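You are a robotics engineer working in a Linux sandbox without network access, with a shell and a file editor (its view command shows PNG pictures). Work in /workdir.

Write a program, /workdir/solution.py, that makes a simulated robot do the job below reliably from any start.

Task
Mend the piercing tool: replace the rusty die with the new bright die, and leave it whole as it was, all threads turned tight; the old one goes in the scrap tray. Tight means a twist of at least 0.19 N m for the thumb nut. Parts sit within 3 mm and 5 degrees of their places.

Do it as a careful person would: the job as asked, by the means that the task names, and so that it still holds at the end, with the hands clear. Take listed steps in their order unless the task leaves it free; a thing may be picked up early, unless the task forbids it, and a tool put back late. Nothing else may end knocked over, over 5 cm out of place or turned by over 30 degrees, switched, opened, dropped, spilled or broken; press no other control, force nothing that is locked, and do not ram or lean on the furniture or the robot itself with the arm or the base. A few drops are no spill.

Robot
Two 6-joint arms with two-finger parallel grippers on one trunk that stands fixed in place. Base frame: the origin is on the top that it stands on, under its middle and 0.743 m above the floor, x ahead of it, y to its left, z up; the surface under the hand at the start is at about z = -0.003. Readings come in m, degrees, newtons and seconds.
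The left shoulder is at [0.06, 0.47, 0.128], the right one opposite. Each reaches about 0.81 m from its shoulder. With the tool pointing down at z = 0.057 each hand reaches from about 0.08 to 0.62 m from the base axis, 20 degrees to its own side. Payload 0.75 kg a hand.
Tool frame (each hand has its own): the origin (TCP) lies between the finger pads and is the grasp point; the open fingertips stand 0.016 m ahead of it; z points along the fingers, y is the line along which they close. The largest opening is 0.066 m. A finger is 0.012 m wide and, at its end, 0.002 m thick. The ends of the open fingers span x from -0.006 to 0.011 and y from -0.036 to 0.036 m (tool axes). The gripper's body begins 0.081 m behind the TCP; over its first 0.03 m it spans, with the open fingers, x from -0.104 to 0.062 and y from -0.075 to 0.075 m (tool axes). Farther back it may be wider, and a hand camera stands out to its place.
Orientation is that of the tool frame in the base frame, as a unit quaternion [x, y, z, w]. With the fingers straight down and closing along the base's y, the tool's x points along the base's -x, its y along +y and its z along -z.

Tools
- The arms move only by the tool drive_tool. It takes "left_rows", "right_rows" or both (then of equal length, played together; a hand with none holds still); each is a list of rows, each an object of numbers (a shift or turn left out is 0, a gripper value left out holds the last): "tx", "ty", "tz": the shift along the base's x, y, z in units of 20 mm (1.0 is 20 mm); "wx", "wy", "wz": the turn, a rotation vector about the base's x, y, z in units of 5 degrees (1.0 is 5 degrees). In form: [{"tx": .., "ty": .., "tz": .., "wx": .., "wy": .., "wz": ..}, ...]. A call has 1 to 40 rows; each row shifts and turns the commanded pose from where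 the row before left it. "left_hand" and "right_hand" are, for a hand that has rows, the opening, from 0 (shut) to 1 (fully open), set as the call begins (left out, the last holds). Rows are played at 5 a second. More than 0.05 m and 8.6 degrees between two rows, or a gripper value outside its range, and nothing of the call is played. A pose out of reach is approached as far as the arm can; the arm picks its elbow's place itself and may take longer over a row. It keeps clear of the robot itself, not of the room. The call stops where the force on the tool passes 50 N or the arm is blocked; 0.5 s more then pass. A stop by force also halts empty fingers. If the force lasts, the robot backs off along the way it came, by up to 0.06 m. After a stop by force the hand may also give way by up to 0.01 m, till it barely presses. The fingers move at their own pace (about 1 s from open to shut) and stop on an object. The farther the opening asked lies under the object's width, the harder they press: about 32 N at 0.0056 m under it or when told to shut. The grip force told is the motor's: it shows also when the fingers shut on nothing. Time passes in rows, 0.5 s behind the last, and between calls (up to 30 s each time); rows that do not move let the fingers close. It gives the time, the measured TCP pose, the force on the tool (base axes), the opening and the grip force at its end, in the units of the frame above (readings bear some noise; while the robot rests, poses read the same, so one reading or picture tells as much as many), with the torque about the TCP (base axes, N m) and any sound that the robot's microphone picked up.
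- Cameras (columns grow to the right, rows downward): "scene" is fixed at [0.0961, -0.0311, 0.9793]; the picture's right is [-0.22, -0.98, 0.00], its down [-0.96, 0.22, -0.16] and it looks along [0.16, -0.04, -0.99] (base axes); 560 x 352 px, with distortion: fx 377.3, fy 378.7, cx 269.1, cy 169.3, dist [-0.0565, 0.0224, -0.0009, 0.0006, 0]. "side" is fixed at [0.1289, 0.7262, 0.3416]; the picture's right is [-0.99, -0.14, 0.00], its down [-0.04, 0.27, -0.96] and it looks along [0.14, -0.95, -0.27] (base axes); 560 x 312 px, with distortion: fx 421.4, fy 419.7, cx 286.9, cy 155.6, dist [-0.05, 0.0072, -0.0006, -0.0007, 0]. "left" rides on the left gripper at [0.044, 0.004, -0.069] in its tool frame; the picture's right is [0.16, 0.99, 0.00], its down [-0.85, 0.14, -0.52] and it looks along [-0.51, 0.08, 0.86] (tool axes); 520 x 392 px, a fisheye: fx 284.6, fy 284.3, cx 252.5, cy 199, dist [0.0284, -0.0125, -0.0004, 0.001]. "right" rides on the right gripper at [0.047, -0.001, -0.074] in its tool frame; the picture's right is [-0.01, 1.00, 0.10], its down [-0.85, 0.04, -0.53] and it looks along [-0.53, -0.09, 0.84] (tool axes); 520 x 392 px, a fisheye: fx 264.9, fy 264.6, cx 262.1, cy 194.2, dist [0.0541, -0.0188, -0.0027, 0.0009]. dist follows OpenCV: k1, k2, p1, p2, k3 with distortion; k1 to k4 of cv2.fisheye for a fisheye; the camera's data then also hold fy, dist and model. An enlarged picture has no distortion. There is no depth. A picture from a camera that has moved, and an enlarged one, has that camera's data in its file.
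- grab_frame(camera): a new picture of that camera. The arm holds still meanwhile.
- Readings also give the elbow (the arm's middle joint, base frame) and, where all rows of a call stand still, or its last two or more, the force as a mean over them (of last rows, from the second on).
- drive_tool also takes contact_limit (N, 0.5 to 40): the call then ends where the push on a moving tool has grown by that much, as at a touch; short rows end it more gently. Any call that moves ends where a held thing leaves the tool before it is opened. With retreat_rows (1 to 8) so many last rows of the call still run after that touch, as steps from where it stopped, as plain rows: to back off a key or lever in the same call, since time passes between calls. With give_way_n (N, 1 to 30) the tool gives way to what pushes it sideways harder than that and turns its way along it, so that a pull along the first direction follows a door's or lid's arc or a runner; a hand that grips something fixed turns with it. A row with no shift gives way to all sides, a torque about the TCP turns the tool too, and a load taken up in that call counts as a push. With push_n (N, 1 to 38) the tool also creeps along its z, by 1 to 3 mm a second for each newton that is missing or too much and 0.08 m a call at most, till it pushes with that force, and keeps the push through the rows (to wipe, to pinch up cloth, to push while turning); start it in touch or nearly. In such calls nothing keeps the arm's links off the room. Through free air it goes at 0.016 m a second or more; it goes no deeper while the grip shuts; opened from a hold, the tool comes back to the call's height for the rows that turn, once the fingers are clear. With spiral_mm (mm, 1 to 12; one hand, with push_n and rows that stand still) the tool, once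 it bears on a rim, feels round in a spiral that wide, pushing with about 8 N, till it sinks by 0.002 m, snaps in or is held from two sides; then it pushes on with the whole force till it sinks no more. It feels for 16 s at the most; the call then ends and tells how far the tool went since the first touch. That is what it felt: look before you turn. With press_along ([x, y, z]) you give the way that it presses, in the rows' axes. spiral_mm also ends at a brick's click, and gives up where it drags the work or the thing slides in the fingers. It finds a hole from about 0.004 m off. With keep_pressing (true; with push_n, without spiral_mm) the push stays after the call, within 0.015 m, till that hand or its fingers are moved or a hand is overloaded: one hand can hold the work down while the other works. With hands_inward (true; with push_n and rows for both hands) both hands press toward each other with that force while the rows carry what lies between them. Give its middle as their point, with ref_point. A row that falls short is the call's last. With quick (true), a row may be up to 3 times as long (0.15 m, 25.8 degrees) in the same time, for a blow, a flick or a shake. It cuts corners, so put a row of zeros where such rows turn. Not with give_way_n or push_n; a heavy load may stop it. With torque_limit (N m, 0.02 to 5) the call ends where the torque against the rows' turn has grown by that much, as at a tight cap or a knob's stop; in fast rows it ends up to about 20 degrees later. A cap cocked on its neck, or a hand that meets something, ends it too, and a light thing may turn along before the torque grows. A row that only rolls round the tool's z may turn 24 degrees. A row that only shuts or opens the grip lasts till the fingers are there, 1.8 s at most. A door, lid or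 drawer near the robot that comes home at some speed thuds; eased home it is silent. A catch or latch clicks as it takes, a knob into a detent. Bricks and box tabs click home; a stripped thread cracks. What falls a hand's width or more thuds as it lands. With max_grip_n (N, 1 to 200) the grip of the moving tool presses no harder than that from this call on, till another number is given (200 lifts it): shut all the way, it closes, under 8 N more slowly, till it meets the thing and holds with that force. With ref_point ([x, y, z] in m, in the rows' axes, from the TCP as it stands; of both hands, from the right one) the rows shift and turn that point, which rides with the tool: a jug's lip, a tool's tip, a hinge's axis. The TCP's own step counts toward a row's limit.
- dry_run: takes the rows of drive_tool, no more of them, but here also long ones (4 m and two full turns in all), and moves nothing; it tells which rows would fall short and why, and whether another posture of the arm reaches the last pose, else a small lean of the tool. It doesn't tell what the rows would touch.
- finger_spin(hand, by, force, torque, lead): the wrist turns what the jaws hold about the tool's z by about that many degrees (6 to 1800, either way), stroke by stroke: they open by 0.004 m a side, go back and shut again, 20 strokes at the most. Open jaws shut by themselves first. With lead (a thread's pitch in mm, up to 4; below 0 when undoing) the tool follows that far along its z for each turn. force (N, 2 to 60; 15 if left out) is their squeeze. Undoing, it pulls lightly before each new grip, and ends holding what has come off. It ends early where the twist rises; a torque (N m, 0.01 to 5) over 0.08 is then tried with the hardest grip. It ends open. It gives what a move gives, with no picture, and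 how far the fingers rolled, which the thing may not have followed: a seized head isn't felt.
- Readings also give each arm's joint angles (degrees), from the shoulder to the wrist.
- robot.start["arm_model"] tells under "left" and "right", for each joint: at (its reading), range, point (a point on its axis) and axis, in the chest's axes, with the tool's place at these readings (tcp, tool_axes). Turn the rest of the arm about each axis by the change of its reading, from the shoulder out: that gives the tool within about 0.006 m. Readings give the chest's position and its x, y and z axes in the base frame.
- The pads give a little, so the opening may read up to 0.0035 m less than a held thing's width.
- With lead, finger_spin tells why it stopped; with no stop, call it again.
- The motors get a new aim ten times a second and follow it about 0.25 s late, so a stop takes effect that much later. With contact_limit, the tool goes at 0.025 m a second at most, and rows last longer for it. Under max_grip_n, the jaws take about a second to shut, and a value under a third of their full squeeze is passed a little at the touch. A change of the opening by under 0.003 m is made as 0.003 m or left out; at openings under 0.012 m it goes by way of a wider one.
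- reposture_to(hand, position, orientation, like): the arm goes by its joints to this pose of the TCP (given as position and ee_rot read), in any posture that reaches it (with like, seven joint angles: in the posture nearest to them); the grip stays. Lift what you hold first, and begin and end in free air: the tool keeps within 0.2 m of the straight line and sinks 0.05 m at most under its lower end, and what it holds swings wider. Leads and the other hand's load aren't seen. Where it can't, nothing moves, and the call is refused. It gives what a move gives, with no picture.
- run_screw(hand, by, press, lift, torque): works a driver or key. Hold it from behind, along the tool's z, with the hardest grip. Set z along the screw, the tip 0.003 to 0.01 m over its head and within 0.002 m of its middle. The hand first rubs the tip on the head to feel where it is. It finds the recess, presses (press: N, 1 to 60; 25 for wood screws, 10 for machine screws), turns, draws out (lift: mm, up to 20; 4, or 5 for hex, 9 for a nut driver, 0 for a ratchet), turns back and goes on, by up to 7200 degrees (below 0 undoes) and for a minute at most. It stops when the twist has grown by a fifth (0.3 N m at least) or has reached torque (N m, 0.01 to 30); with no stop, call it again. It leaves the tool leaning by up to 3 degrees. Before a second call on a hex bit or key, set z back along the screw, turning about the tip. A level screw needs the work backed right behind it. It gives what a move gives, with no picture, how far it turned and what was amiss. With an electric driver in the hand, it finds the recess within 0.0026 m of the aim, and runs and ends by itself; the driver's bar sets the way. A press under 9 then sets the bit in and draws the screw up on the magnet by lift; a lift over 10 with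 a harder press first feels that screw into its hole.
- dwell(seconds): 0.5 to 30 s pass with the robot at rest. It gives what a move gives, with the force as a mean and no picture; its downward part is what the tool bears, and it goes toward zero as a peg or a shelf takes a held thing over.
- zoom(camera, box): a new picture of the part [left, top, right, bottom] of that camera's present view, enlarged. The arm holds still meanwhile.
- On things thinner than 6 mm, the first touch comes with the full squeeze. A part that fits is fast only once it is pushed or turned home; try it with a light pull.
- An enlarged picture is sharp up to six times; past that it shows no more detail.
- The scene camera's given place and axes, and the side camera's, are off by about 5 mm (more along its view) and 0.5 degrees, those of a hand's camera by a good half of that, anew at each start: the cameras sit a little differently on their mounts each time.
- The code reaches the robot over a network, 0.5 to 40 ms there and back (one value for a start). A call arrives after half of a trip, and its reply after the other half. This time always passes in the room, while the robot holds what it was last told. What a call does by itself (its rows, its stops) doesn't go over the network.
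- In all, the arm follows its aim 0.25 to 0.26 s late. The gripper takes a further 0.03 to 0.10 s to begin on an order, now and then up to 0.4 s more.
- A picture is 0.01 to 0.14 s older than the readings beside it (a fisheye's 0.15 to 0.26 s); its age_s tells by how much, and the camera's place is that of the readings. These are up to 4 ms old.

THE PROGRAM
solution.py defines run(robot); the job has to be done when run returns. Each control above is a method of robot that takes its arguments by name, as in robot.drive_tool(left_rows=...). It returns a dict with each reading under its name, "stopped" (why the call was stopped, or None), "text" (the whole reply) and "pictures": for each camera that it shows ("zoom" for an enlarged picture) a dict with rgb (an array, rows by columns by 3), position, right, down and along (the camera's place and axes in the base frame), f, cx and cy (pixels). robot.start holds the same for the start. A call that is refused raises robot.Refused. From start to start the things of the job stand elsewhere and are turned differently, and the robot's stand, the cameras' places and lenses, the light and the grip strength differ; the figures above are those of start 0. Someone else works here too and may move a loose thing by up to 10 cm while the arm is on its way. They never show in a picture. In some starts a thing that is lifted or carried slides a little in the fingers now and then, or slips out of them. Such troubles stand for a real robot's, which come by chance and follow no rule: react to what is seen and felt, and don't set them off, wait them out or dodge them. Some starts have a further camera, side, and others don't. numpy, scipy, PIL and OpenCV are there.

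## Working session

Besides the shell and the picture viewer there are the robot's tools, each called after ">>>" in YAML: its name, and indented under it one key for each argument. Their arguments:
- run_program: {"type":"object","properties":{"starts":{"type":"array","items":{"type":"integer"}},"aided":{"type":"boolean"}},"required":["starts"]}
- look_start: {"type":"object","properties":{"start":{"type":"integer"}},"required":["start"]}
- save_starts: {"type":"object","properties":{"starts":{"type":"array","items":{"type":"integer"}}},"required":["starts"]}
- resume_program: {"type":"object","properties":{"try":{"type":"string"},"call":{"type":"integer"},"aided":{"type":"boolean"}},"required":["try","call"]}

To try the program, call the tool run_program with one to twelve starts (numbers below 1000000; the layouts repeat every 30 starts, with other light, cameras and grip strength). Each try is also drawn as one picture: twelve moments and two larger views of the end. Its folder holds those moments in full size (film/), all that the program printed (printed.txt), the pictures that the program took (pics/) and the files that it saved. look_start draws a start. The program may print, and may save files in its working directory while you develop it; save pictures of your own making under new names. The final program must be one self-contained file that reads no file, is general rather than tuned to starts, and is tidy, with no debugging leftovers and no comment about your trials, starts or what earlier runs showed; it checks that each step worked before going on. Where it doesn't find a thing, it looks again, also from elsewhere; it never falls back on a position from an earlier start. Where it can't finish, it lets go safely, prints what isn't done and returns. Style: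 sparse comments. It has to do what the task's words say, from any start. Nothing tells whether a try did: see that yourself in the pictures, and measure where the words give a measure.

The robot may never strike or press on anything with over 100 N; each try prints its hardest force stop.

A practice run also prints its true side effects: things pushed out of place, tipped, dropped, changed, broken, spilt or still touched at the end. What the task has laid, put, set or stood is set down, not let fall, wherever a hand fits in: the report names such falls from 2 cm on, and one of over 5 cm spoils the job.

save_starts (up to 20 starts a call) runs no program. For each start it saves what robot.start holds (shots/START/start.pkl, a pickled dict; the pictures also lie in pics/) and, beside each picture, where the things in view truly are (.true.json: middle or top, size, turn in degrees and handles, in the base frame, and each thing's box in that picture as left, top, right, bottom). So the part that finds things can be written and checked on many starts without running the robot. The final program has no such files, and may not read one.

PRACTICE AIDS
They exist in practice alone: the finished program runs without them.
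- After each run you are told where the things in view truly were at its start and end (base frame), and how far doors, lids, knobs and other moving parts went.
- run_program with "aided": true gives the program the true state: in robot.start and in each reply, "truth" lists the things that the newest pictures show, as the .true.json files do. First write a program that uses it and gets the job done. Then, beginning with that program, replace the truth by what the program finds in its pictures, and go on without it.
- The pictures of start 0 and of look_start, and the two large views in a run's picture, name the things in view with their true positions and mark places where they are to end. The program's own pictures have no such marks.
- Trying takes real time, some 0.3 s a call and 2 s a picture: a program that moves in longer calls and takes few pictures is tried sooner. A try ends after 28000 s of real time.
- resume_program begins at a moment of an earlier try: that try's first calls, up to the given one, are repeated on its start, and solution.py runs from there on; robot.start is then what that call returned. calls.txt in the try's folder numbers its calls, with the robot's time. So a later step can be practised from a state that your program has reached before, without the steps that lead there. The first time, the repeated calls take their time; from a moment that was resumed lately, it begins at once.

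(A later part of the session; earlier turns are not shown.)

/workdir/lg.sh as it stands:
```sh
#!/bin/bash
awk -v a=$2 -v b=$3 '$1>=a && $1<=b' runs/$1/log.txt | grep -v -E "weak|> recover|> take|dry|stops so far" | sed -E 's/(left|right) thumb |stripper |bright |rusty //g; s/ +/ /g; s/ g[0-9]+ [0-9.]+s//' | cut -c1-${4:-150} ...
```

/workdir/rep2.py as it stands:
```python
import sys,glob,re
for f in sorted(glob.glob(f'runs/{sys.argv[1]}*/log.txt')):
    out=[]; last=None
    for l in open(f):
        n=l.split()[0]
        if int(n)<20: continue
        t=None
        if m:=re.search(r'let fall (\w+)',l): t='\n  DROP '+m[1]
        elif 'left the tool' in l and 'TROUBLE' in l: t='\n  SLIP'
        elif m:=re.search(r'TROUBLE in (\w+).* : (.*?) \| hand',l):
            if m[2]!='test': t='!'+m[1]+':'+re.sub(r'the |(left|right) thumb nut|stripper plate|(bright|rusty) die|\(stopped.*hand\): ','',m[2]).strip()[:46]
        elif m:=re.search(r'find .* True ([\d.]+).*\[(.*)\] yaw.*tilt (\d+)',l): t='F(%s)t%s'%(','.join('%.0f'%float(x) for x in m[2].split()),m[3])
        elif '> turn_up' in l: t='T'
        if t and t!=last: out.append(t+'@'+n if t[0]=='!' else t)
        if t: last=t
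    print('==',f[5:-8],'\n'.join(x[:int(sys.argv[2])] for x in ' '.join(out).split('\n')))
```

>>> run_program:
  starts: [1000,1001,1002,1003,1004,1006,1007,1008,1009,1010,1011,1012]
  aided: true

```text
start 1000: the program ran to its end; ended at 1012 s after 806 calls; force stops 0; side effects: none; picture: runs/038_start1000/film.png
truly, at the start (base frame, m): bright die middle [0.285, -0.267, 0.005], turned 136.0 degrees; stripper plate middle [0.325, -0.08, 0.035], turned -85.0 degrees; thumb nut middle [0.322, -0.04, 0.049], turned -85.0 degrees; thumb nut middle [0.329, -0.12, 0.051], turned 147.0 degrees; rusty die middle [0.325, -0.08, 0.02], turned -85.0 degrees; scrap tray top [0.207, 0.056, -0.003], turned -90.0 degrees; scrap tray middle [0.207, 0.056, 0.008], turned -90.0 degrees; tool leaflet middle [0.552, -0.106, 0.116], turned -103.0 degrees
truly, at the end (base frame, m): 
Done: the bright die is fitted, both nuts are tight and the rusty die is in the scrap tray.

start 1001: the program ran to its end; ended at 663 s after 578 calls; force stops 0; side effects: none; picture: runs/038_start1001/film.png
truly, at the start (base frame, m): bright die middle [0.196, -0.283, 0.009], turned 62.0 degrees; stripper plate middle [0.211, -0.077, 0.039], turned -84.0 degrees; thumb nut middle [0.206, -0.036, 0.054], turned -113.0 degrees; thumb nut middle [0.215, -0.118, 0.054], turned -59.0 degrees; rusty die middle [0.211, -0.077, 0.023], turned -84.0 degrees; scrap tray top [0.109, 0.144, 0.0], turned -86.0 degrees; tool leaflet middle [0.474, -0.097, 0.13], turned -96.0 degrees; scrap tray middle [0.109, 0.144, 0.011], turned -86.0 degrees
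truly, at the end (base frame, m): bright die middle [0.211, -0.077, 0.023], turned -83.0 degrees; stripper plate middle [0.211, -0.076, 0.039], turned -84.0 degrees; thumb nut middle [0.265, -0.068, 0.028], turned 123.0 degrees; thumb nut middle [0.265, -0.104, 0.028], turned -103.0 degrees; rusty die middle [0.108, 0.133, 0.009], turned -94.0 degrees; scrap tray top [0.106, 0.154, 0.0], turned -86.0 degrees; die bench bin middle [0.462, 0.556, 0.026], turned -109.0 degrees; scrap tray middle [0.106, 0.154, 0.011], turned -86.0 degrees
Done: the bright die is fitted, both nuts are tight and the rusty die is in the scrap tray.

start 1002: the program ran to its end; ended at 1105 s after 892 calls; force stops 0; side effects: none; picture: runs/038_start1002/film.png
truly, at the start (base frame, m): bright die middle [0.014, -0.187, 0.007], turned -64.0 degrees; stripper plate middle [0.217, -0.074, 0.041], turned -88.0 degrees; thumb nut middle [0.215, -0.032, 0.057], turned -173.0 degrees; thumb nut middle [0.218, -0.116, 0.055], turned -88.0 degrees; rusty die middle [0.217, -0.074, 0.025], turned -88.0 degrees; scrap tray top [0.215, 0.169, 0.001], turned -67.0 degrees; scrap tray middle [0.215, 0.169, 0.011], turned -67.0 degrees; tool leaflet middle [0.57, -0.145, 0.134], turned -87.0 degrees
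truly, at the end (base frame, m): bright die middle [0.217, -0.074, 0.025], turned -88.0 degrees; stripper plate middle [0.216, -0.074, 0.041], turned -88.0 degrees; thumb nut middle [0.271, -0.071, 0.03], turned 176.0 degrees; thumb nut middle [0.268, -0.106, 0.03], turned 129.0 degrees; rusty die middle [0.215, 0.165, 0.018], turned 76.0 degrees; scrap tray top [0.214, 0.17, 0.001], turned -66.0 degrees; scrap tray middle [0.214, 0.17, 0.011], turned -66.0 degrees; die bench bin middle [0.535, 0.525, 0.026], turned -26.0 degrees
Done: the bright die is fitted, both nuts are tight and the rusty die is in the scrap tray.

start 1003: the program ran to its end; ended at 852 s after 671 calls; force stops 0; side effects: none; picture: runs/038_start1003/film.png
truly, at the start (base frame, m): bright die middle [0.162, -0.338, 0.003], turned 172.0 degrees; stripper plate middle [0.168, -0.184, 0.035], turned -96.0 degrees; thumb nut middle [0.172, -0.143, 0.051], turned 112.0 degrees; thumb nut middle [0.163, -0.226, 0.05], turned 154.0 degrees; rusty die middle [0.168, -0.184, 0.02], turned -96.0 degrees; scrap tray top [0.143, 0.017, -0.005], turned -88.0 degrees; die bench bin middle [0.625, 0.372, 0.024], turned -95.0 degrees; tool leaflet middle [0.457, -0.121, 0.133], turned -78.0 degrees
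truly, at the end (base frame, m): bright die middle [0.168, -0.185, 0.02], turned -96.0 degrees; stripper plate middle [0.167, -0.184, 0.035], turned -96.0 degrees; thumb nut middle [0.222, -0.19, 0.024], turned 91.0 degrees; thumb nut middle [0.215, -0.222, 0.024], turned -163.0 degrees; rusty die middle [0.144, 0.054, 0.005], turned 82.0 degrees; scrap tray top [0.14, 0.072, -0.005], turned -79.0 degrees; tool leaflet middle [0.457, -0.121, 0.133], turned -78.0 degrees
Done: the bright die is fitted, both nuts are tight and the rusty die is in the scrap tray.

start 1004: the program ran to its end; ended at 833 s after 692 calls; force stops 0; side effects: none; picture: runs/038_start1004/film.png
truly, at the start (base frame, m): bright die middle [0.289, -0.366, 0.005], turned -132.0 degrees; stripper plate middle [0.303, -0.169, 0.035], turned -84.0 degrees; thumb nut middle [0.299, -0.127, 0.05], turned 12.0 degrees; thumb nut middle [0.308, -0.21, 0.05], turned 32.0 degrees; rusty die middle [0.303, -0.169, 0.02], turned -84.0 degrees; scrap tray top [0.181, 0.078, -0.005], turned -107.0 degrees; die bench bin middle [0.569, 0.458, 0.024], turned -90.0 degrees
truly, at the end (base frame, m): 
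Done: the bright die is fitted, both nuts are tight and the rusty die is in the scrap tray.

start 1006: the program ran to its end; ended at 978 s after 793 calls; force stops 0; side effects: none; picture: runs/038_start1006/film.png
truly, at the start (base frame, m): bright die middle [0.136, -0.305, 0.0], turned -55.0 degrees; stripper plate middle [0.226, -0.173, 0.034], turned -93.0 degrees; thumb nut middle [0.229, -0.132, 0.048], turned 104.0 degrees; thumb nut middle [0.224, -0.214, 0.049], turned -70.0 degrees; rusty die middle [0.226, -0.173, 0.018], turned -93.0 degrees; scrap tray top [0.219, 0.051, -0.005], turned -104.0 degrees; tool leaflet middle [0.445, -0.107, 0.133], turned -85.0 degrees; die bench bin middle [0.605, 0.401, 0.019], turned -48.0 degrees
truly, at the end (base frame, m): bright die middle [0.226, -0.173, 0.018], turned -93.0 degrees; stripper plate middle [0.227, -0.173, 0.034], turned -93.0 degrees; thumb nut middle [0.28, -0.177, 0.023], turned -141.0 degrees; thumb nut middle [0.274, -0.21, 0.023], turned -121.0 degrees; rusty die middle [0.214, 0.031, 0.012], turned -17.0 degrees; scrap tray top [0.219, 0.051, -0.005], turned -104.0 degrees
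Done: the bright die is fitted, both nuts are tight and the rusty die is in the scrap tray.

start 1007: the program ran to its end; ended at 1219 s after 654 calls; force stops 0; side effects: none; picture: runs/038_start1007/film.png
truly, at the start (base frame, m): bright die middle [0.389, -0.23, 0.003], turned -43.0 degrees; stripper plate middle [0.211, -0.143, 0.037], turned -89.0 degrees; thumb nut middle [0.211, -0.102, 0.051], turned 29.0 degrees; thumb nut middle [0.212, -0.185, 0.051], turned -89.0 degrees; rusty die middle [0.211, -0.143, 0.021], turned -89.0 degrees; scrap tray top [0.151, 0.112, -0.002], turned -107.0 degrees; die bench bin middle [0.543, 0.439, 0.022], turned -120.0 degrees
truly, at the end (base frame, m): bright die middle [0.389, -0.23, 0.003], turned -43.0 degrees; stripper plate middle [0.211, -0.143, 0.037], turned -90.0 degrees; thumb nut middle [0.266, -0.141, 0.026], turned 78.0 degrees; thumb nut middle [0.468, -0.657, 0.007], turned 113.0 degrees; rusty die middle [0.211, -0.143, 0.021], turned -89.0 degrees; scrap tray top [0.151, 0.112, -0.002], turned -107.0 degrees; die bench bin middle [0.543, 0.439, 0.022], turned -120.0 degrees; scrap tray middle [0.151, 0.112, 0.009], turned -107.0 degrees
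Stopped: the right thumb nut is not where it was. Not done: taking off the thumb nuts; lifting off the stripper plate; putting the rusty die in the scrap tray; fitting the bright die; putting back the stripper plate; tightening the thumb nuts; the last check.

start 1008: the program ran to its end; ended at 651 s after 558 calls; force stops 0; side effects: none; picture: runs/038_start1008/film.png
truly, at the start (base frame, m): bright die middle [0.44, -0.303, 0.004], turned -160.0 degrees; stripper plate middle [0.303, -0.151, 0.037], turned -85.0 degrees; thumb nut middle [0.299, -0.111, 0.052], turned -42.0 degrees; thumb nut middle [0.306, -0.191, 0.052], turned -18.0 degrees; rusty die middle [0.303, -0.151, 0.022], turned -85.0 degrees; scrap tray top [0.208, 0.095, -0.001], turned -98.0 degrees; die bench bin middle [0.611, 0.444, 0.023], turned -120.0 degrees; tool leaflet middle [0.603, -0.132, 0.136], turned -86.0 degrees
truly, at the end (base frame, m): bright die middle [0.303, -0.151, 0.022], turned -85.0 degrees; stripper plate middle [0.303, -0.151, 0.037], turned -85.0 degrees; thumb nut middle [0.349, -0.112, 0.027], turned 142.0 degrees; thumb nut middle [0.354, -0.145, 0.027], turned -133.0 degrees; rusty die middle [0.179, 0.078, 0.009], turned -14.0 degrees; scrap tray top [0.186, 0.098, -0.001], turned -97.0 degrees; die bench bin middle [0.611, 0.444, 0.023], turned -120.0 degrees
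Done: the bright die is fitted, both nuts are tight and the rusty die is in the scrap tray.

start 1009: the program ran to its end; ended at 1116 s after 914 calls; force stops 0; side effects: none; picture: runs/038_start1009/film.png
truly, at the start (base frame, m): bright die middle [0.017, -0.173, 0.004], turned 115.0 degrees; stripper plate middle [0.177, -0.063, 0.038], turned -86.0 degrees; thumb nut middle [0.174, -0.021, 0.053], turned -111.0 degrees; thumb nut middle [0.18, -0.104, 0.052], turned -86.0 degrees; rusty die middle [0.177, -0.063, 0.023], turned -86.0 degrees; scrap tray top [0.16, 0.174, -0.001], turned -87.0 degrees; tool leaflet middle [0.464, -0.12, 0.138], turned -74.0 degrees; scrap tray middle [0.16, 0.174, 0.011], turned -87.0 degrees
truly, at the end (base frame, m): bright die middle [0.177, -0.062, 0.023], turned -86.0 degrees; stripper plate middle [0.177, -0.062, 0.038], turned -86.0 degrees; thumb nut middle [0.231, -0.059, 0.027], turned -79.0 degrees; thumb nut middle [0.229, -0.093, 0.027], turned -167.0 degrees; rusty die middle [0.151, 0.175, 0.016], turned 16.0 degrees; scrap tray top [0.157, 0.2, -0.001], turned -86.0 degrees; die bench bin middle [0.465, 0.525, 0.023], turned -124.0 degrees; scrap tray middle [0.157, 0.2, 0.011], turned -86.0 degrees; tool leaflet middle [0.464, -0.12, 0.138], turned -74.0 degrees
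Done: the bright die is fitted, both nuts are tight and the rusty die is in the scrap tray.

start 1010: the program ran to its end; ended at 840 s after 699 calls; force stops 0; side effects: none; picture: runs/038_start1010/film.png
truly, at the start (base frame, m): bright die middle [0.305, -0.139, 0.003], turned 174.0 degrees; stripper plate middle [0.159, -0.122, 0.036], turned -94.0 degrees; thumb nut middle [0.162, -0.081, 0.05], turned 23.0 degrees; thumb nut middle [0.156, -0.163, 0.05], turned -94.0 degrees; rusty die middle [0.159, -0.122, 0.021], turned -94.0 degrees; scrap tray top [0.202, 0.147, -0.002], turned -103.0 degrees; tool leaflet middle [0.469, -0.241, 0.119], turned -87.0 degrees; die bench bin middle [0.585, 0.471, 0.023], turned -100.0 degrees
truly, at the end (base frame, m): bright die middle [0.159, -0.122, 0.021], turned -94.0 degrees; stripper plate middle [0.159, -0.121, 0.036], turned -94.0 degrees; thumb nut middle [0.213, -0.126, 0.025], turned -3.0 degrees; thumb nut middle [0.207, -0.158, 0.025], turned 33.0 degrees; rusty die middle [0.209, 0.165, 0.007], turned 79.0 degrees; scrap tray top [0.203, 0.149, -0.002], turned -103.0 degrees; tool leaflet middle [0.473, -0.242, 0.119], turned -88.0 degrees; scrap tray middle [0.203, 0.149, 0.009], turned -103.0 degrees; die bench bin middle [0.585, 0.471, 0.023], turned -100.0 degrees
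Done: the bright die is fitted, both nuts are tight and the rusty die is in the scrap tray.

start 1011: the program ran to its end; ended at 1071 s after 755 calls; force stops 0; side effects: none; picture: runs/038_start1011/film.png
truly, at the start (base frame, m): bright die middle [0.036, -0.178, 0.004], turned 27.0 degrees; stripper plate middle [0.203, -0.21, 0.038], turned -97.0 degrees; thumb nut middle [0.208, -0.17, 0.052], turned 176.0 degrees; thumb nut middle [0.198, -0.251, 0.051], turned -97.0 degrees; rusty die middle [0.203, -0.21, 0.022], turned -97.0 degrees; scrap tray top [0.268, 0.057, -0.001], turned -111.0 degrees; die bench bin middle [0.599, 0.324, 0.026], turned -52.0 degrees; tool leaflet middle [0.556, -0.243, 0.123], turned -97.0 degrees
truly, at the end (base frame, m): bright die middle [0.021, -0.175, 0.018], turned 90.0 degrees; stripper plate middle [0.188, -0.14, 0.024], turned 171.0 degrees; thumb nut middle [0.259, -0.216, 0.027], turned -45.0 degrees; thumb nut middle [0.249, -0.249, 0.027], turned -71.0 degrees; rusty die middle [0.302, 0.138, 0.008], turned 158.0 degrees; scrap tray top [0.296, 0.112, -0.001], turned -110.0 degrees; tool leaflet middle [0.556, -0.243, 0.123], turned -97.0 degrees; scrap tray middle [0.296, 0.112, 0.01], turned -110.0 degrees
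Stopped: the bright die is not where it was. Not done: fitting the bright die; putting back the stripper plate; tightening the thumb nuts; the last check.

start 1012: the program ran to its end; ended at 1085 s after 822 calls; force stops 0; side effects: none; picture: runs/038_start1012/film.png
truly, at the start (base frame, m): bright die middle [0.454, -0.099, 0.005], turned -65.0 degrees; stripper plate middle [0.299, -0.165, 0.04], turned -89.0 degrees; thumb nut middle [0.298, -0.122, 0.055], turned -159.0 degrees; thumb nut middle [0.299, -0.208, 0.055], turned 22.0 degrees; rusty die middle [0.299, -0.165, 0.024], turned -89.0 degrees; scrap tray top [0.241, 0.021, -0.001], turned -110.0 degrees; scrap tray middle [0.241, 0.021, 0.011], turned -110.0 degrees; tool leaflet middle [0.643, -0.247, 0.12], turned -85.0 degrees
truly, at the end (base frame, m): bright die middle [0.299, -0.165, 0.024], turned -89.0 degrees; stripper plate middle [0.299, -0.165, 0.04], turned -89.0 degrees; thumb nut middle [0.354, -0.163, 0.028], turned -42.0 degrees; thumb nut middle [0.351, -0.2, 0.028], turned 112.0 degrees; rusty die middle [0.244, -0.005, 0.009], turned 160.0 degrees; scrap tray top [0.245, 0.025, -0.001], turned -109.0 degrees
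Done: the bright die is fitted, both nuts are tight and the rusty die is in the scrap tray.
```

```bash
cd /workdir && python3 rep2.py 038 330 | grep -E "^==|!|T .*T .*T " ; grep -c make_room runs/038*/log.txt | tr '\n' ' '; grep -h "find_tray\|make_room" runs/038_start1003/log.txt runs/038_start1011/log.txt | sed -E 's/ +/ /g'
```

```text
== 038_start1000 
  DROP right F(49,23,38)t179 T F(99,-115,12)t179 T F(87,-122,10)t89 !take:does not keep its place@347 F(80,-125,20)t88 F(99,-132,1)t86 !take:is not where it was@372 F(90,-119,8)t88 !take:does not keep its place@399 F(90,-119,9)t89 F(87,-122,8)t88 T F(96,-117,-4)t2 
== 038_start1001 
== 038_start1002 
  DROP right F(-163,76,14)t89 !settle:hand does not get to its place@370 !take:fingers do not get round@370 F(-162,75,15)t89 T F(172,-70,-1)t0 
  DROP bright F(94,-84,17)t89 T F(86,-112,-2)t1 !take:is not where it was@726 F(155,-148,-16)t13
== 038_start1003 
  DROP rusty F(-116,-1,5)t15 !settle:hand meets something@474 !take:fingers do not get round@474 F(-116,-0,4)t16 !settle:hand meets something@496 
== 038_start1004 
  DROP bright F(99,-66,19)t175 T F(76,-115,25)t90 T F(91,-114,-3)t5 !take:is not where it was@635 F(-119,-23,-0)t0
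== 038_start1006 
== 038_start1007 
  DROP right !take:is nowhere to be seen@299 F(-2,48,51)t90 !take:is not where it was@383 !take:is nowhere to be seen@429 F(0,49,51)t90 !take:is not where it was@511 F(-4,69,6)t1 !take:is not where it was@560 !take:is nowhere to be seen@603 F(-4,70,4)t0 !take:is not where it was@651
== 038_start1008 
== 038_start1009 
  DROP rusty F(-154,-12,18)t89 !take:does not keep its place@557 F(-152,-14,23)t90 !take:is not where it was@631 F(109,-198,-1)t5 
  DROP bright F(21,-195,24)t172 T !turn_up:a move ended early (out of reach)@700 T F(166,-60,19)t87 T F(91,-108,-0)t0 !insert:needs another grip@803 F(-62,-29,23)t1
== 038_start1010 
  DROP left F(44,120,5)t46 !settle:hand meets something@101 !take:fingers do not get round@101 F(41,119,8)t46 T 
  DROP stripper F(-51,-118,-2)t0 !settle:hand does not get to its place@434 
== 038_start1011 
  DROP bright F(-128,-210,23)t92 !choose:hand cannot get at@548 F(-38,54,50)t110 !take:is not where it was@565 F(-39,54,49)t110 !take:is not where it was@590 F(-338,-6,17)t68 !take:is not where it was@608 F(-40,55,49)t110 !take:is not where it was@623 F(-6,-178,28)t90 !take:is not where it was@656 F(-146,-211,23)t87 !choose:hand
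== 038_start1012 
  DROP right F(68,230,18)t90 !take:is nowhere to be seen@295 F(68,229,18)t90 F(66,232,12)t89 !settle:hand does not get to its place@343 !take:fingers do not get round@343 F(69,231,18)t90 F(67,234,12)t89 T F(89,-118,-0)t1 
  DROP rusty F(-84,-83,20)t179 !scrap:hand does not get over scrap tray@611 
runs/038_start1000/log.txt:1 runs/038_start1001/log.txt:1 runs/038_start1002/log.txt:2 runs/038_start1003/log.txt:2 runs/038_start1004/log.txt:0 runs/038_start1006/log.txt:0 runs/038_start1007/log.txt:0 runs/038_start1008/log.txt:1 runs/038_start1009/log.txt:3 runs/038_start1010/log.txt:0 runs/038_start1011/log.txt:1 runs/038_start1012/log.txt:1  9 8 find_tray True [127.89 18.92 25. ] [116.93 160.45]
 467 601 make_room 
 489 653 make_room 
 510 672 find_tray True [129.6 30.33 25. ] [113.78 77.7 ]
 513 678 find_tray True [123.68 72.1 25. ] [117.61 158.96]
 517 702 find_tray True [123.37 62.75 25. ] [113.97 137.45]
 9 5 find_tray True [263.96 52.67 25. ] [159.27 114.48]
 412 501 make_room 
 433 523 find_tray True [278.26 44. 25. ] [ 60.45 119.34]
 438 526 find_tray True [306.58 132.66 25. ] [ 93.13 111.63]
 442 534 find_tray True [299.12 122.28 25. ] [123.16 107.32]
```

```bash
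cd /workdir && grep -h "TROUBLE.*left the tool" runs/0{1[4-9],2[0369],35}*/log.txt | sed -E 's/ +/ /g; s/a move ended.*hand \[/[/' | cut -c1-90 | sort | uniq | awk '{print $6,$7,$8}' | sort | uniq -c; ./lg.sh 038_start1011 530 550 150;  ./lg.sh 038_start1011 655 760 130 | grep -v "False"; awk '$1>=545 && $1<=548' runs/038_start1011/log.txt | grep dry | cut -c1-200 | head -4
```

```text
      4 insert bright die
      4 insert stripper plate
      1 lift : [
      1 lift : [-1.1
      1 put_aside right thumb
      1 put_aside stripper plate
      1 scrap rusty die
      1 settle : [
      1 start_thread right thumb
      8 tighten left thumb
      4 tighten right thumb
 548 608 !! TROUBLE in choose die : the hand cannot get at the die | hand [237.4 97.4 280.3] yaw 96.2 tilt 179.2 w 0.0659

 656 901 !! TROUBLE in take die : the die is not where it was | hand [ -10.6 -176.1 103.2] yaw -162.2 tilt 178.5 w 0.058
 674 934 find die True 0.62/104 h1.00 [-146.4 -211. 22.7] yaw -172.9 tilt 87.4
 716 934 !! TROUBLE in choose die : the hand cannot get at the die | hand [236.7 97.4 282.5] yaw 96.5 tilt 178.9 w 0.0659
 724 951 find die True 0.64/98 h1.00 [-39.3 54.5 49.2] yaw 90.0 tilt 110.9
 725 951 choose die [-44.2 38.1 53.2] yaw -179.9 tilt 151.4 open 31
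 728 980 locate 0.97/351 h1.00 [-4.28 -1.72 -1.73 0.03 1.09 3.77]
 733 980 !! TROUBLE in take die : the die is not where it was | hand [-55.3 22.6 113.7] yaw -179.6 tilt 152.2 w 0.031
 745 1004 find die True 0.68/80 h1.00 [-342. -4.7 15.6] yaw -22.2 tilt 67.8
 746 1004 choose die [-340.3 -14.3 30.4] yaw 166.6 tilt 141.7 open 43
 751 1037 !! TROUBLE in take die : the die is not where it was | hand [-307.8 -7.6 107.3] yaw 165.9 tilt 142.4 w 0.0429
 751 1037 > withdraw 
 753 1046 let_go 
 755 1071 END real 1380.1253328323364 cpu 371.145754016

 545   608   dry right hand would fall short: row 10, 11 (row 10: the arm would meet the robot's body; short by 0.007 m and 0.0 degrees; no clear posture reaches the l
 546   608   dry right hand would fall short: row 13 (row 13: the arm would meet the robot's body; short by 0.036 m and 0.0 degrees; no clear posture reaches the last 
 547   608   dry right hand would fall short: row 13 (row 13: the arm would meet the robot's body; short by 0.036 m and 0.0 degrees; no clear posture reaches the last 
 548   608   dry right hand would fall short: row 13 (row 13: the arm would meet the robot's body; short by 0.036 m and 0.0 degrees; no clear posture reaches the last 
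```

```bash
cd /workdir && ./build.sh && wc solution.py && ls && cat build.sh
```

```text
 1605  8720 73760 solution.py
__pycache__
build.sh
dev
dev_020
dev_023
dev_024
dev_026
dev_029
dev_030
dev_038
ed.py
fr.py
lg.sh
log.txt
m1.png
m2.png
mont.py
moves.txt
mv.py
pics
rep.py
rep2.py
runs
shots
solution.py
start0
summ.py
#!/bin/bash
cd /workdir/dev; cat a_geom.py b_vision.py c_parts.py d_arm.py e_job.py "$@" > ../solution.py; python3 -m py_compile ../solution.py
```

```bash
cd /workdir && sed -n 1,620p solution.py
```

```text
"""Mend the piercing tool: swap its rusty die for the bright one and rebuild it."""
from contextlib import suppress
from itertools import combinations, product

import cv2
import numpy as np
from scipy.spatial import ConvexHull
from scipy.spatial.transform import Rotation

MM = 1e-3
DEG = np.pi / 180
UP = np.array([0.0, 0.0, 1.0])
DOWN = np.diag([-1.0, 1.0, -1.0])


class Trouble(Exception):
    """A step that did not work out."""


# ---------------------------------------------------------------- geometry

def rot(vector):
    return Rotation.from_rotvec(vector).as_matrix()


def rotvec(matrix):
    return Rotation.from_matrix(matrix[:3, :3]).as_rotvec()


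def pose(turn=None, place=(0, 0, 0)):
    T = np.eye(4)
    T[:3, :3] = np.eye(3) if turn is None else turn[:3, :3]
    T[:3, 3] = place
    return T


def flat(place, yaw=0.0):
    return pose(rot(UP * yaw), place)


def shift(x=0.0, y=0.0, z=0.0):
    return pose(place=(x, y, z))


def spin(angle):
    return pose(rot(UP * angle))


def lean(angle):
    return pose(rot((0, angle, 0)))


def inv(T):
    return pose(T[:3, :3].T, -T[:3, :3].T @ T[:3, 3])


def carry(T, points):
    return np.asarray(points) @ T[:3, :3].T + T[:3, 3]


def yaw_of(T):
    return np.arctan2(-T[0, 1], T[1, 1])


def tilt_of(T):
    return np.arccos(min(1.0, abs(T[2, 2])))


def wrap(angle, period=2 * np.pi):
    return (angle + period / 2) % period - period / 2


def norm(v):
    return np.linalg.norm(v, axis=-1)


def unit(v):
    return v / (norm(v)[..., None] + 1e-12)


def gap(A, B):
    """Shift and turn, in base axes, that lead from pose B to pose A."""
    return np.r_[A[:3, 3] - B[:3, 3], rotvec(A[:3, :3] @ B[:3, :3].T)]


def moved(T, step):
    return pose(rot(step[3:6]) @ T[:3, :3], T[:3, 3] + step[:3])


# ---------------------------------------------------------------- pictures

class View:
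    """A picture with its lens and the camera's pose."""

    def __init__(self, data):
        self.rgb = np.asarray(data["rgb"])
        self.height, self.width = self.rgb.shape[:2]
        axes = np.column_stack([data["right"], data["down"], data["along"]])
        self.pose = pose(rot(rotvec(axes)), data["position"])
        self.focal = np.array([data["f"], data.get("fy", data["f"])], float)
        self.centre = np.array([data["cx"], data["cy"]], float)
        self.model, self.dist = data.get("model"), data.get("dist")
        self.tone = cv2.GaussianBlur(np.sqrt(self.rgb.astype(np.float32) + 4), (0, 0), 0.7)
        self.cover = Shape()
        self.maps = {}

    @property
    def eye(self):
        return self.pose[:3, 3]

    def depth(self, points):
        return (points - self.eye) @ self.pose[:3, 2]

    def project(self, points):
        local = (points - self.eye) @ self.pose[:3, :3]
        plane = local[..., :2] / np.maximum(local[..., 2:], 1e-4)
        r = norm(plane)[..., None] + 1e-9
        if self.model == "fisheye":
            t = np.arctan(r)
            plane = plane * t / r * (1 + sum(k * t ** (2 * i + 2) for i, k in enumerate(self.dist)))
        elif self.dist is not None:
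            r = np.minimum(r, 1.3)
            plane = plane * (1 + self.dist[0] * r ** 2 + self.dist[1] * r ** 4)
        return plane * self.focal + self.centre

    def rays(self, pixels):
        plane = (np.asarray(pixels, float) - self.centre) / self.focal
        return unit(np.concatenate([plane, np.ones_like(plane[..., :1])], -1)) @ self.pose[:3, :3].T

    def on_level(self, pixels, z):
        rays = self.rays(pixels)
        return self.eye + rays * ((z - self.eye[2]) / np.minimum(rays[..., 2:], -1e-3))

    def shows(self, pixels, margin=2):
        return np.all((pixels > margin) & (pixels < np.array([self.width, self.height]) - 1 - margin), -1)

    def edge_maps(self, cell):
        """Edge strength in eight directions, on a coarse grid."""
        if cell not in self.maps:
            dx, dy = (cv2.Sobel(self.tone, -1, *order, scale=0.25) for order in ((1, 0), (0, 1)))
            doubled = ((dx + 1j * dy) ** 2).mean(2)
            strength, angle = abs(doubled) / (abs(doubled) + 0.6 ** 2), np.angle(doubled)
            maps = []
            for k in range(8):
                layer = (strength * np.maximum(np.cos(angle - k * np.pi / 4), 0) ** 3).astype(np.float32)
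                layer = cv2.dilate(layer, np.ones((cell | 1, cell | 1)))[::cell, ::cell]
                maps.append(np.pad(0.5 * (layer + cv2.dilate(layer, np.ones((3, 3)))), 1))
            self.maps[cell] = np.array(maps)
        return self.maps[cell]

    def colours(self, points):
        return sample(self.rgb.astype(np.float32), self.project(points))

    def blank(self, points):
        self.rgb = cv2.fillConvexPoly(self.rgb.copy(), cv2.convexHull(self.project(points).astype(np.int32)), 0)

    def patches(self, colour, z):
        """Convex outlines, on the level z, of the areas that have this colour."""
        smooth = cv2.GaussianBlur(self.rgb.astype(np.float32), (0, 0), 0.8)
        if colour == "bright":
            value = smooth.max(2)
            window = int(np.clip(0.1 * self.focal[0] / (self.eye[2] - z), 15, 201)) | 1
            ground = cv2.medianBlur(value.astype(np.uint8), window).astype(float)
            masks = [(smooth.min(2) > 0.65 * value) & (value > ratio * ground) for ratio in (1.22, 1.1, 1.45, 2)]
        else:
            masks = tinted(smooth, colour)
        patches = []
        for mask in masks:
            mask = cv2.morphologyEx(mask.astype(np.uint8), cv2.MORPH_OPEN, np.ones((3, 3)))
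            contours = cv2.findContours(mask, cv2.RETR_LIST, cv2.CHAIN_APPROX_SIMPLE)[0]
            outer = [Patch(self.on_level(c[:, 0], z)) for c in contours if cv2.contourArea(c, True) < -12]
            patches += [new for new in outer if not any(new.resembles(old) for old in patches)]
        return patches


HUES = {"red": ((0,), 18, (0.43,)), "rust": ((20, 27, 13), 8, (0.38, 0.25)),
        "brass": ((51, 39, 65), 19, (0.28, 0.16, 0.45)), "blue": ((220,), 22, (0.45, 0.3))}


def tinted(rgb, colour):
    """Masks of the pixels that have this colour, for several middle hues and least saturations."""
    hue, saturation, value = cv2.split(cv2.cvtColor(rgb, cv2.COLOR_RGB2HSV))
    middles, spread, floors = HUES[colour]
    return [(abs(wrap(hue - middle, 360)) < spread) & (saturation > least) & (value > 25)
            for middle, least in product(middles, floors)]


class Patch:
    def __init__(self, points):
        contour = (points[:, :2] / MM).astype(np.float32)
        self.outline = cv2.convexHull(contour)[:, 0]
        centre, sides, angle = cv2.minAreaRect(self.outline)
        self.fill = cv2.contourArea(contour) / (sides[0] * sides[1] + 1)
        self.pose = flat(np.r_[centre, 0] * MM + UP * points[0, 2], angle * DEG)
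        self.centre, self.sides = self.pose[:3, 3], np.array(sides) * MM

    def resembles(self, other):
        return norm(self.centre - other.centre) + abs(self.sides.sum() - other.sides.sum()) / 4 < 6 * MM

    def innermost(self):
        grid = carry(self.pose, np.array(list(product(range(-30, 31, 5), range(-30, 31, 5), [0]))) * MM)
        return max(grid, key=lambda point: self.inset(point) - 0.2 * norm(point - self.centre))

    def inset(self, point):
        return cv2.pointPolygonTest(self.outline, (float(point[0] / MM), float(point[1] / MM)), True) * MM


def sample(image, pixels):
    grid = np.clip(pixels, -1e4, 1e4).astype(np.float32).reshape(len(pixels), -1, 2)
    values = cv2.remap(image, grid, None, cv2.INTER_LINEAR, borderMode=cv2.BORDER_REPLICATE)
    return values.reshape(pixels.shape[:-1] + image.shape[2:])


# ---------------------------------------------------------------- part models

STEP, DARK, GROOVE, HOLE, COLLAR = range(5)


class Shape:
    """Edge samples and convex solids of a rigid part.

    A DARK edge is darker, a HOLE's rim brighter, on the side that its `across` vector points to.
    A fit counts for little without its HOLE and COLLAR edges.
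    """

    def __init__(self):
        self.points, self.along, self.across = (np.zeros((0, 3)) for _ in range(3))
        self.kinds = np.zeros(0, int)
        self.solids = []

    def add(self, points, along, across, kinds):
        self.points = np.vstack([self.points, points])
        self.along = np.vstack([self.along, np.broadcast_to(along, points.shape)])
        self.across = np.vstack([self.across, np.broadcast_to(across, points.shape)])
        self.kinds = np.r_[self.kinds, np.broadcast_to(kinds, len(points))]

    def line(self, a, b, kind=STEP, pitch=2.0):
        a, b = np.array(a, float), np.array(b, float)
        count = max(2, int(norm(b - a) / pitch))
        steps = np.linspace(0, 1, count + 2)[1:-1, None]
        self.add(a + steps * (b - a), unit(b - a), np.cross(unit(b - a), UP), kind)

    def outline(self, corners, z, kind=STEP, pitch=2.0):
        for a, b in zip(corners, np.roll(corners, -1, 0)):
            self.line((*a, z), (*b, z), kind, pitch)

    def ring(self, centre, radius, kind=STEP, count=20):
        out = np.c_[circle((0, 0), 1, count), np.zeros(count)]
        self.add(np.array(centre) + radius * out, np.cross(UP, out), out, kind)

    def prism(self, corners, low, high):
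        sides = unit(np.roll(corners, -1, 0) - corners)
        normals = np.c_[sides[:, 1], -sides[:, 0], np.zeros(len(sides))]
        offsets = np.sum(normals[:, :2] * corners, 1)
        self.solids.append((np.vstack([normals, UP, -UP]), np.r_[offsets, high, -low]))

    def at(self, T, scale=1.0):
        out, R = Shape(), T[:3, :3]
        out.add(carry(T, self.points * scale), self.along @ R.T, self.across @ R.T, self.kinds)
        out.solids = [(n @ R.T, d * scale + n @ R.T @ T[:3, 3]) for n, d in self.solids]
        return out

    def bulk(self):
        out = Shape()
        out.solids = self.solids
        return out

    def __add__(self, other):
        out = self.at(np.eye(4))
        out.add(other.points, other.along, other.across, other.kinds)
        out.solids = self.solids + other.solids
        return out

    def hides(self, eye, points):
        rays = unit(eye - points)
        hidden = np.zeros(len(points), bool)
        for normals, offsets in self.solids:
            room = offsets - 0.15 * MM - points @ normals.T
            rate = rays @ normals.T
            reach = room / np.where(abs(rate) < 1e-9, 1e-9, rate)
            enter = np.where(rate <= -1e-9, reach, 0).max(1)
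            leave = np.where(rate > -1e-9, reach, np.inf).min(1)
            hidden |= np.maximum(enter, 0) < np.minimum(leave, norm(eye - points))
        return hidden

    def room(self, points):
        """Roughly the least distance between the points and the solids."""
        return min(((points @ normals.T - offsets).max(1).min() for normals, offsets in self.solids), default=1.0)


def circle(centre, radius, count=12):
    angles = np.arange(count) * 2 * np.pi / count
    return np.array(centre) + radius * np.c_[np.cos(angles), np.sin(angles)]


def rectangle(x0, x1, y0, y1):
    return np.array([(x0, y0), (x1, y0), (x1, y1), (x0, y1)], float)


# ---------------------------------------------------------------- fitting models to pictures

class Edges:
    """The edges that a picture shows across each visible sample of a shape."""

    def __init__(self, view, shape, reach):
        pixels = view.project(shape.points)
        sideways = np.cross(unit(shape.points - view.eye), shape.along)
        facing = np.where(shape.kinds == HOLE, abs(np.sum(sideways * shape.across, 1)) > 0.4, norm(sideways) > 0.2)
        seen = view.shows(pixels, 4) & (view.depth(shape.points) > 0.02) & facing
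        seen[seen] = ~shape.hides(view.eye, shape.points[seen])
        self.index = np.flatnonzero(seen)
        self.points, self.pixels, self.kinds = shape.points[seen], pixels[seen], shape.kinds[seen]
        if len(self.index) < 8:
            raise Trouble("the part is out of sight")
        along = unit(view.project(self.points + 0.1 * MM * shape.along[seen]) - self.pixels)
        across = view.project(self.points + 0.1 * MM * shape.across[seen]) - self.pixels
        normals = along[:, ::-1] * (1, -1)
        self.normals = normals * np.where(np.sum(normals * across, 1) < 0, -1, 1)[:, None]
        steps = np.arange(-reach - 4, reach + 4.1, 0.5)
        spots = self.pixels[:, None] + steps[None, :, None] * self.normals[:, None]
        tone = np.mean([sample(view.tone, spots + k * along[:, None]) for k in (-1.5, 0, 1.5)], 0)
        grey = tone.mean(2)
        slope = np.roll(tone, -2, 1) - np.roll(tone, 2, 1)
        trough = np.minimum(np.roll(grey, 6, 1), np.roll(grey, -6, 1)) - grey
        change = norm(slope) / 3 ** 0.5
        response = np.choose(self.kinds[:, None], [change, -slope.mean(2), trough, slope.mean(2), change])
        before, here, after = response[:, 7:-9], response[:, 8:-8], response[:, 9:-7]
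        peak = (here > before) & (here >= after) & (here > 0.15)
        self.offsets = steps[8:-8] + np.where(peak, 0.25 * (after - before) / (2 * here - before - after + 1e-6), 0)
        self.strength = np.where(peak, here ** 2 / (here ** 2 + 0.5 ** 2) * (1 + here / 4), 0)

    def match(self, expected, blur):
        """Soft choice of an edge near each expected offset, and its weight."""
        weights = self.strength * np.exp(-0.5 * ((self.offsets - expected[:, None]) / blur) ** 2)
        total = weights.sum(1)
        return (weights * self.offsets).sum(1) / (total + 1e-9), total / (total + 0.3)


class Fit:
    """Moves a shape from a guessed pose until its edges lie on those of the picture.

    `freedom` holds the expected errors: three shifts and turns in the shape's axes, and the size.
    """

    def __init__(self, view, shape, guess, freedom, reach):
        freedom = np.r_[freedom, np.zeros(7 - len(freedom))]
        middle = shape.points.mean(0)
        x = np.zeros(7)

        def placed(x):
            step = x * freedom
            return guess @ pose(rot(step[3:6]), middle + step[:3]) @ shift(*-middle), 1 + step[6]

        def offsets(x):
            T, size = placed(x)
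            pixels = view.project(carry(T, shape.points[edges.index] * size))
            return np.sum((pixels - edges.pixels) * edges.normals, 1)

        for span, blurs in ((reach, np.geomspace(reach / 2, 2, 7)), (5, (2, 1.5, 1.2, 1, 0.8, 0.8))):
            edges = Edges(view, shape.at(*placed(x)) + view.cover, span)
            slopes = np.column_stack([offsets(x + 0.01 * e) - offsets(x) for e in np.eye(7)]) / 0.01
            for blur in blurs:
                now = offsets(x)
                found, weights = edges.match(now, blur)
                weighted = slopes.T * weights / (2 * blur) ** 2
                information = weighted @ slopes + np.eye(7)
                x += np.linalg.solve(information, weighted @ (found - now) - x)
        self.pose, self.size = placed(x)
        self.edges, self.weights = edges, weights
        met, marks = weights > 0.4, np.isin(edges.kinds, (HOLE, COLLAR))
        marks_met = (met[marks].sum() + 4) / (marks.sum() + 4)
        self.share = met.sum() / max(len(met), 40) * min(1.0, 0.4 + 0.8 * marks_met)


def slide(view, shape, guess, span):
    """Shifts a guess on its level, by `span` at most, to where most of its edges meet edges."""
    edges = Edges(view, shape.at(guess) + view.cover, 0)
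    cell = int(np.clip(np.ptp(edges.pixels, axis=0).max() / 60, 2, 7))
    maps = view.edge_maps(cell)
    middle = edges.points.mean(0)
    cells = min(40, int(span * view.focal[0] / view.depth(middle) / cell) + 1)
    steps = np.arange(-cells, cells + 1)
    columns, rows = np.round(edges.pixels / cell).astype(int).T[:, :, None] + 1 + steps
    layers = np.round(np.arctan2(*edges.normals.T[::-1]) * 8 / np.pi).astype(int) % 8
    scores = maps[layers[:, None, None], rows.clip(0, maps.shape[1] - 1)[:, None],
                  columns.clip(0, maps.shape[2] - 1)[:, :, None]].mean(0)
    best = steps[list(np.unravel_index(scores.argmax(), scores.shape))] * cell
    place = view.on_level(view.project(middle) + best, middle[2])
    return scores.max(), shift(*place - middle) @ guess, 3 * cell


def match(view, shape, guesses, freedom, span):
    """The best fit of a shape near any of the guessed poses, or None if it is out of sight."""
    guesses, slid, fits = list(guesses), [], []
    for guess in guesses:
        with suppress(Trouble):
            slid.append(slide(view, shape, guess, span))
    for _, guess, reach in [(0, guesses[0], 10)] + sorted(slid, key=lambda s: -s[0])[:8 + len(slid) // 40]:
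        with suppress(Trouble):
            fits.append(Fit(view, shape, guess, freedom, reach))
    return max(fits, key=lambda fit: fit.share + fit.weights.mean(), default=None)


def best_fit(fits, enough):
    """Goes through ever wider searches until one fits well enough; a later one has to be clearly better."""
    best = None
    for fit in filter(None, fits):
        if best is None or fit.share > best.share + 0.03:
            best = fit
        if best.share > enough:
            break
    return best


# ---------------------------------------------------------------- the tool and the hand

# Proportions in mm for a plate 108 mm long; the true size is measured.
# The tool's frame has its origin on the bench under the die, x along the plate, y toward the pillars.
DECK, POCKET_FLOOR, PLATE_SEAT, NUT_SEAT, STUD_TOP, PILLAR_TOP = 22.4, 16.9, 35.45, 46.6, 53.1, 61.4
STUDS = (-40.0, 40.0)
PITCH = 1.25


def base_shape():
    shape = Shape()
    deck = rectangle(-79.15, 79.15, -41.9, 65.15)
    shape.outline(deck, DECK, pitch=4)
    shape.prism(deck, 0, DECK)
    shape.outline(rectangle(-24.6, 24.6, -18.1, 18.1), DECK)
    for side in (-1, 1):
        shape.line((side * 24.1, -42, DECK), (side * 24.1, -18, DECK), GROOVE, 1.2)
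        shape.line((side * 24.1, 18, DECK), (side * 24.1, 65.1, DECK), GROOVE, 1.5)
        pillar, bolt = (side * 61.4, 50.2), (side * 93, 9.3)
        shape.ring((*pillar, PILLAR_TOP), 6.1, DARK)
        shape.ring((*pillar, 28), 10.25)
        shape.prism(circle(pillar, 7.7), DECK, 60)
        shape.prism(circle(pillar, 10.2), DECK, 28)
        lug = rectangle(*sorted((side * 70, side * 103.8)), -6.9, 25.5)
        shape.outline(lug, 6.5, pitch=3)
        shape.prism(lug, 0, 6.5)
        shape.ring((*bolt, 7.9), 8.2, DARK)
        shape.prism(circle(bolt, 6.5), 6.5, 13)
    for x in STUDS:
        shape.ring((x, 0, STUD_TOP), 2.77, DARK)
        shape.prism(circle((x, 0), 9.3), DECK, PLATE_SEAT)
        shape.prism(circle((x, 0), 3.7), PLATE_SEAT, STUD_TOP - 1)
    return shape


def plate_shape():
    shape, height = Shape(), NUT_SEAT - PLATE_SEAT
    outline = rectangle(-54, 54, -14.85, 14.85)
    shape.prism(outline, 0, height)
    for z in (0, height):
        shape.outline(outline, z)
        for x in STUDS:
            shape.ring((np.sign(x) * 8.38, 0, z), 2.5, HOLE, 16)
            shape.ring((x, 0, z), 4.3)
    return shape


def nut_shape():
    shape = Shape()
    knurl = circle((0, 0), 1, 64) * np.tile((1, 0.965), 32)[:, None]
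    for radius, z in ((12.1, 15.79), (13.02, 14.8), (13.02, 6.5), (12.1, 5.5)):
        shape.outline(knurl * radius, z)
    for corner in knurl * 13.02:
        shape.line((*corner, 7), (*corner, 14), pitch=3)
    shape.ring((0, 0, 15.79), 3.97, HOLE, 61)
    shape.ring((0, 0, 0), 3.97, HOLE, 61)
    shape.ring((0, 0, 0), 8.35, COLLAR, 60)
    shape.prism(circle((0, 0), 12.55, 24), 5.5, 14.8)
    shape.prism(circle((0, 0), 8.35, 24), 0, 6.5)
    return shape


def die_shape():
    shape = Shape()
    outline = np.array([(-14.6, -16.7), (23.2, -16.7), (23.2, 16.7), (-23.2, 16.7), (-23.2, -8.1)])
    face = outline - [(-0.2, -0.5), (0.5, -0.5), (0.5, 0.5), (-0.5, 0.5), (-0.5, -0.2)]
    shape.prism(outline, 0, 17.85)
    for corner in outline:
        shape.line((*corner, 0), (*corner, 17.88), pitch=3)
    for face_level, edge_level in ((18.4, 17.88), (-0.5, 0)):
        shape.outline(face, face_level, pitch=3)
        shape.outline(outline, edge_level)
        shape.line((*outline[0], edge_level), (*outline[-1], edge_level), pitch=1.5)
        for x in (-8.34, 8.34):
            shape.ring((x, 0, face_level), 2.25, HOLE, 24)
    return shape


TIP = 16 * MM
PAD = 5 * MM
BODY = np.array([(x, y * (90 - 0.58 * abs(x)), -81) for x in np.linspace(-104, 62, 11) for y in np.linspace(-1, 1, 9)]) * MM


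def finger_edges(opening):
    shape = Shape()
    for side in (-1, 1):
        for a, b in (((-1.6, 0, 16), (8.4, 0, 16)), ((-1.6, 0, 16), (-6.5, 0, -14)),
                     ((8.3, 2.95, 15), (14.2, 15.4, -14))):
            a, b, inside = (np.array([a, b, (4, 0, -5)]) * MM + (0, opening / 2, 0)) * (1, side, 1)
            shape.add(np.linspace(a, b, 20)[1:-1], unit(b - a), unit(inside - (a + b) / 2), DARK)
    return shape


def finger_points(opening):
    """Points along the edges and faces of each finger."""
    tip = list(product((-3, 3, 9.5), (-0.5, 1.5, 3.5), [16.5]))
    root = list(product((-21, 5, 25), (-0.5, 18, 36), [-50]))
    finger = np.linspace(tip, root, 16).reshape(-1, 3) * MM + (0, opening / 2, 0)
    return np.array([finger, finger * (1, -1, 1)])


def finger_bulk(opening):
    shape = Shape()
    for finger in finger_points(opening):
        planes = np.unique(ConvexHull(finger).equations.round(7), axis=0)
        shape.solids.append((planes[:, :3], -planes[:, 3]))
    return shape


class Part:
    """A loose part: where it is, or was before it got lost, and where it belongs."""

    def __init__(self, name, shape, colour, period, grip_height, seat, lead_in):
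        self.name, self.shape, self.colour, self.period = name, shape, colour, period
        self.grip_height, self.seat, self.lead_in = grip_height, seat, lead_in
        self.size = np.ptp(shape.points, axis=0)
        self.middle = UP * self.size[2] / 2
        self.round = period < 90 * DEG
        self.flips = [self.turned(np.eye(4), pose(rot(axis * np.pi))) for axis in np.eye(3)]
        self.symmetries = [spin(k * period) for k in range(round(2 * np.pi / period))]
        if len(self.symmetries) == 2:
            self.symmetries += self.flips[:2]
        self.pose, self.lost = seat, False
        self.spots, self.tried = [], []

    @property
    def place(self):
        return carry(self.pose, self.middle)

    @property
    def upright(self):
        return self.pose[2, 2] > np.cos(35 * DEG)

    def turn_to(self, T):
        return norm(gap(T, self.pose)[3:])

    def seen_at(self, T):
        """Takes a measured pose; a symmetric part is held to have turned as little as possible."""
        self.pose, self.lost = min((T @ same for same in self.symmetries), key=self.turn_to), False

    def drift(self, before):
        """The motion from an earlier pose to the present one, without a round part's turn about its axis."""
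        return self.pose @ inv(before @ spin(self.round * yaw_of(inv(before) @ self.pose)))

    def turned(self, T, turn):
        return T @ shift(*self.middle) @ turn @ shift(*-self.middle)

    def all_ways(self, T):
        count = int(self.period / ((2 if self.round else 6) * DEG))
        return [T @ spin(self.period * k / count) for k in range(count)]

    def lookalikes(self, T):
        """Groups of poses that are easily taken for this one, the most upright first."""
        poses = sorted([T] + [T @ flip for flip in self.flips[:1 if self.round else 3]], key=lambda P: -round(P[2, 2]))
        return [self.all_ways(P) if self.round else [P] for P in poses]

    def balances(self, T):
        """Whether the part can lie like this with nothing to lean on."""
        on_side = T[2, 2] > -0.4 if self.round else abs(T[2, :2]).max() > np.cos(18 * DEG)
        return on_side or tilt_of(T) < 25 * DEG

    def attitudes(self, fallen):
        """The ways in which the part may be turned as it lies."""
        if not fallen:
            return self.all_ways(np.eye(4))
        tilts = np.arange(1, 8) * 22.5 * DEG
        sides = [spin(k * 90 * DEG) for k in range(4 if self.period > np.pi else 2)]
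        return self.all_ways(lean(np.pi)) + [spin(yaw * DEG) @ lean(tilt) @ side
                                             for yaw, tilt, side in product(range(0, 360, 9), tilts, sides)]

    def widths(self, yaw):
        """The directions in which fingers can close on the part, in the base's axes and its own, and its width."""
        T, ways = self.pose, list(zip(np.r_[np.eye(3), -np.eye(3)], np.tile(self.size, 2)))
        if self.round:
            T = T @ spin(np.arctan2(T[2, 1], T[2, 0]) if tilt_of(T) > 10 * DEG else yaw - yaw_of(T))
            ways = [(np.r_[way, 0], self.size[0]) for way in circle((0, 0), 1, 24)] + ways[2::3]
        return [(T[:3, :3] @ way, way, width) for way, width in ways if abs(T[2, :3] @ way) < 0.72]

    def sits(self, height=2 * MM):
        if self.lost:
            return False
        miss = inv(self.seat) @ self.pose
        askew = 0 if self.round else abs(wrap(yaw_of(miss), self.period))
        return norm(miss[:2, 3]) < 2.5 * MM and abs(miss[2, 3]) < height and max(askew, tilt_of(miss)) < 3 * DEG


# ---------------------------------------------------------------- the arm

JOINTS = [0, 1, 3, 4, 5, 6]
FRICTION = np.array([0.30, 0.55, 0.40, 0.17, 0.12, 0.25]) * DEG
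ROW_UNITS = np.array([0.02] * 3 + [5 * DEG] * 3)
FULL_OPENING = 66 * MM
TOUCH = 25


class Arm:
    """One arm. Poses are true ones: `error` leads from the motors' reading to the true pose."""

    def __init__(self, robot, side):
        self.robot, self.side, self.reply = robot, side, robot.start
        model, chest = robot.start["arm_model"][side], np.array(robot.start["chest position"])
        self.home_angles = np.array(model["at"])[JOINTS] * DEG
        self.limits = np.array(model["range"])[JOINTS] * DEG
        self.pivots = np.array(model["point"])[JOINTS] + chest
        self.axes = unit(np.array(model["axis"])[JOINTS])
        self.home = pose(rot(rotvec(np.array(model["tool_axes"]).T)), model["tcp"] + chest)
```

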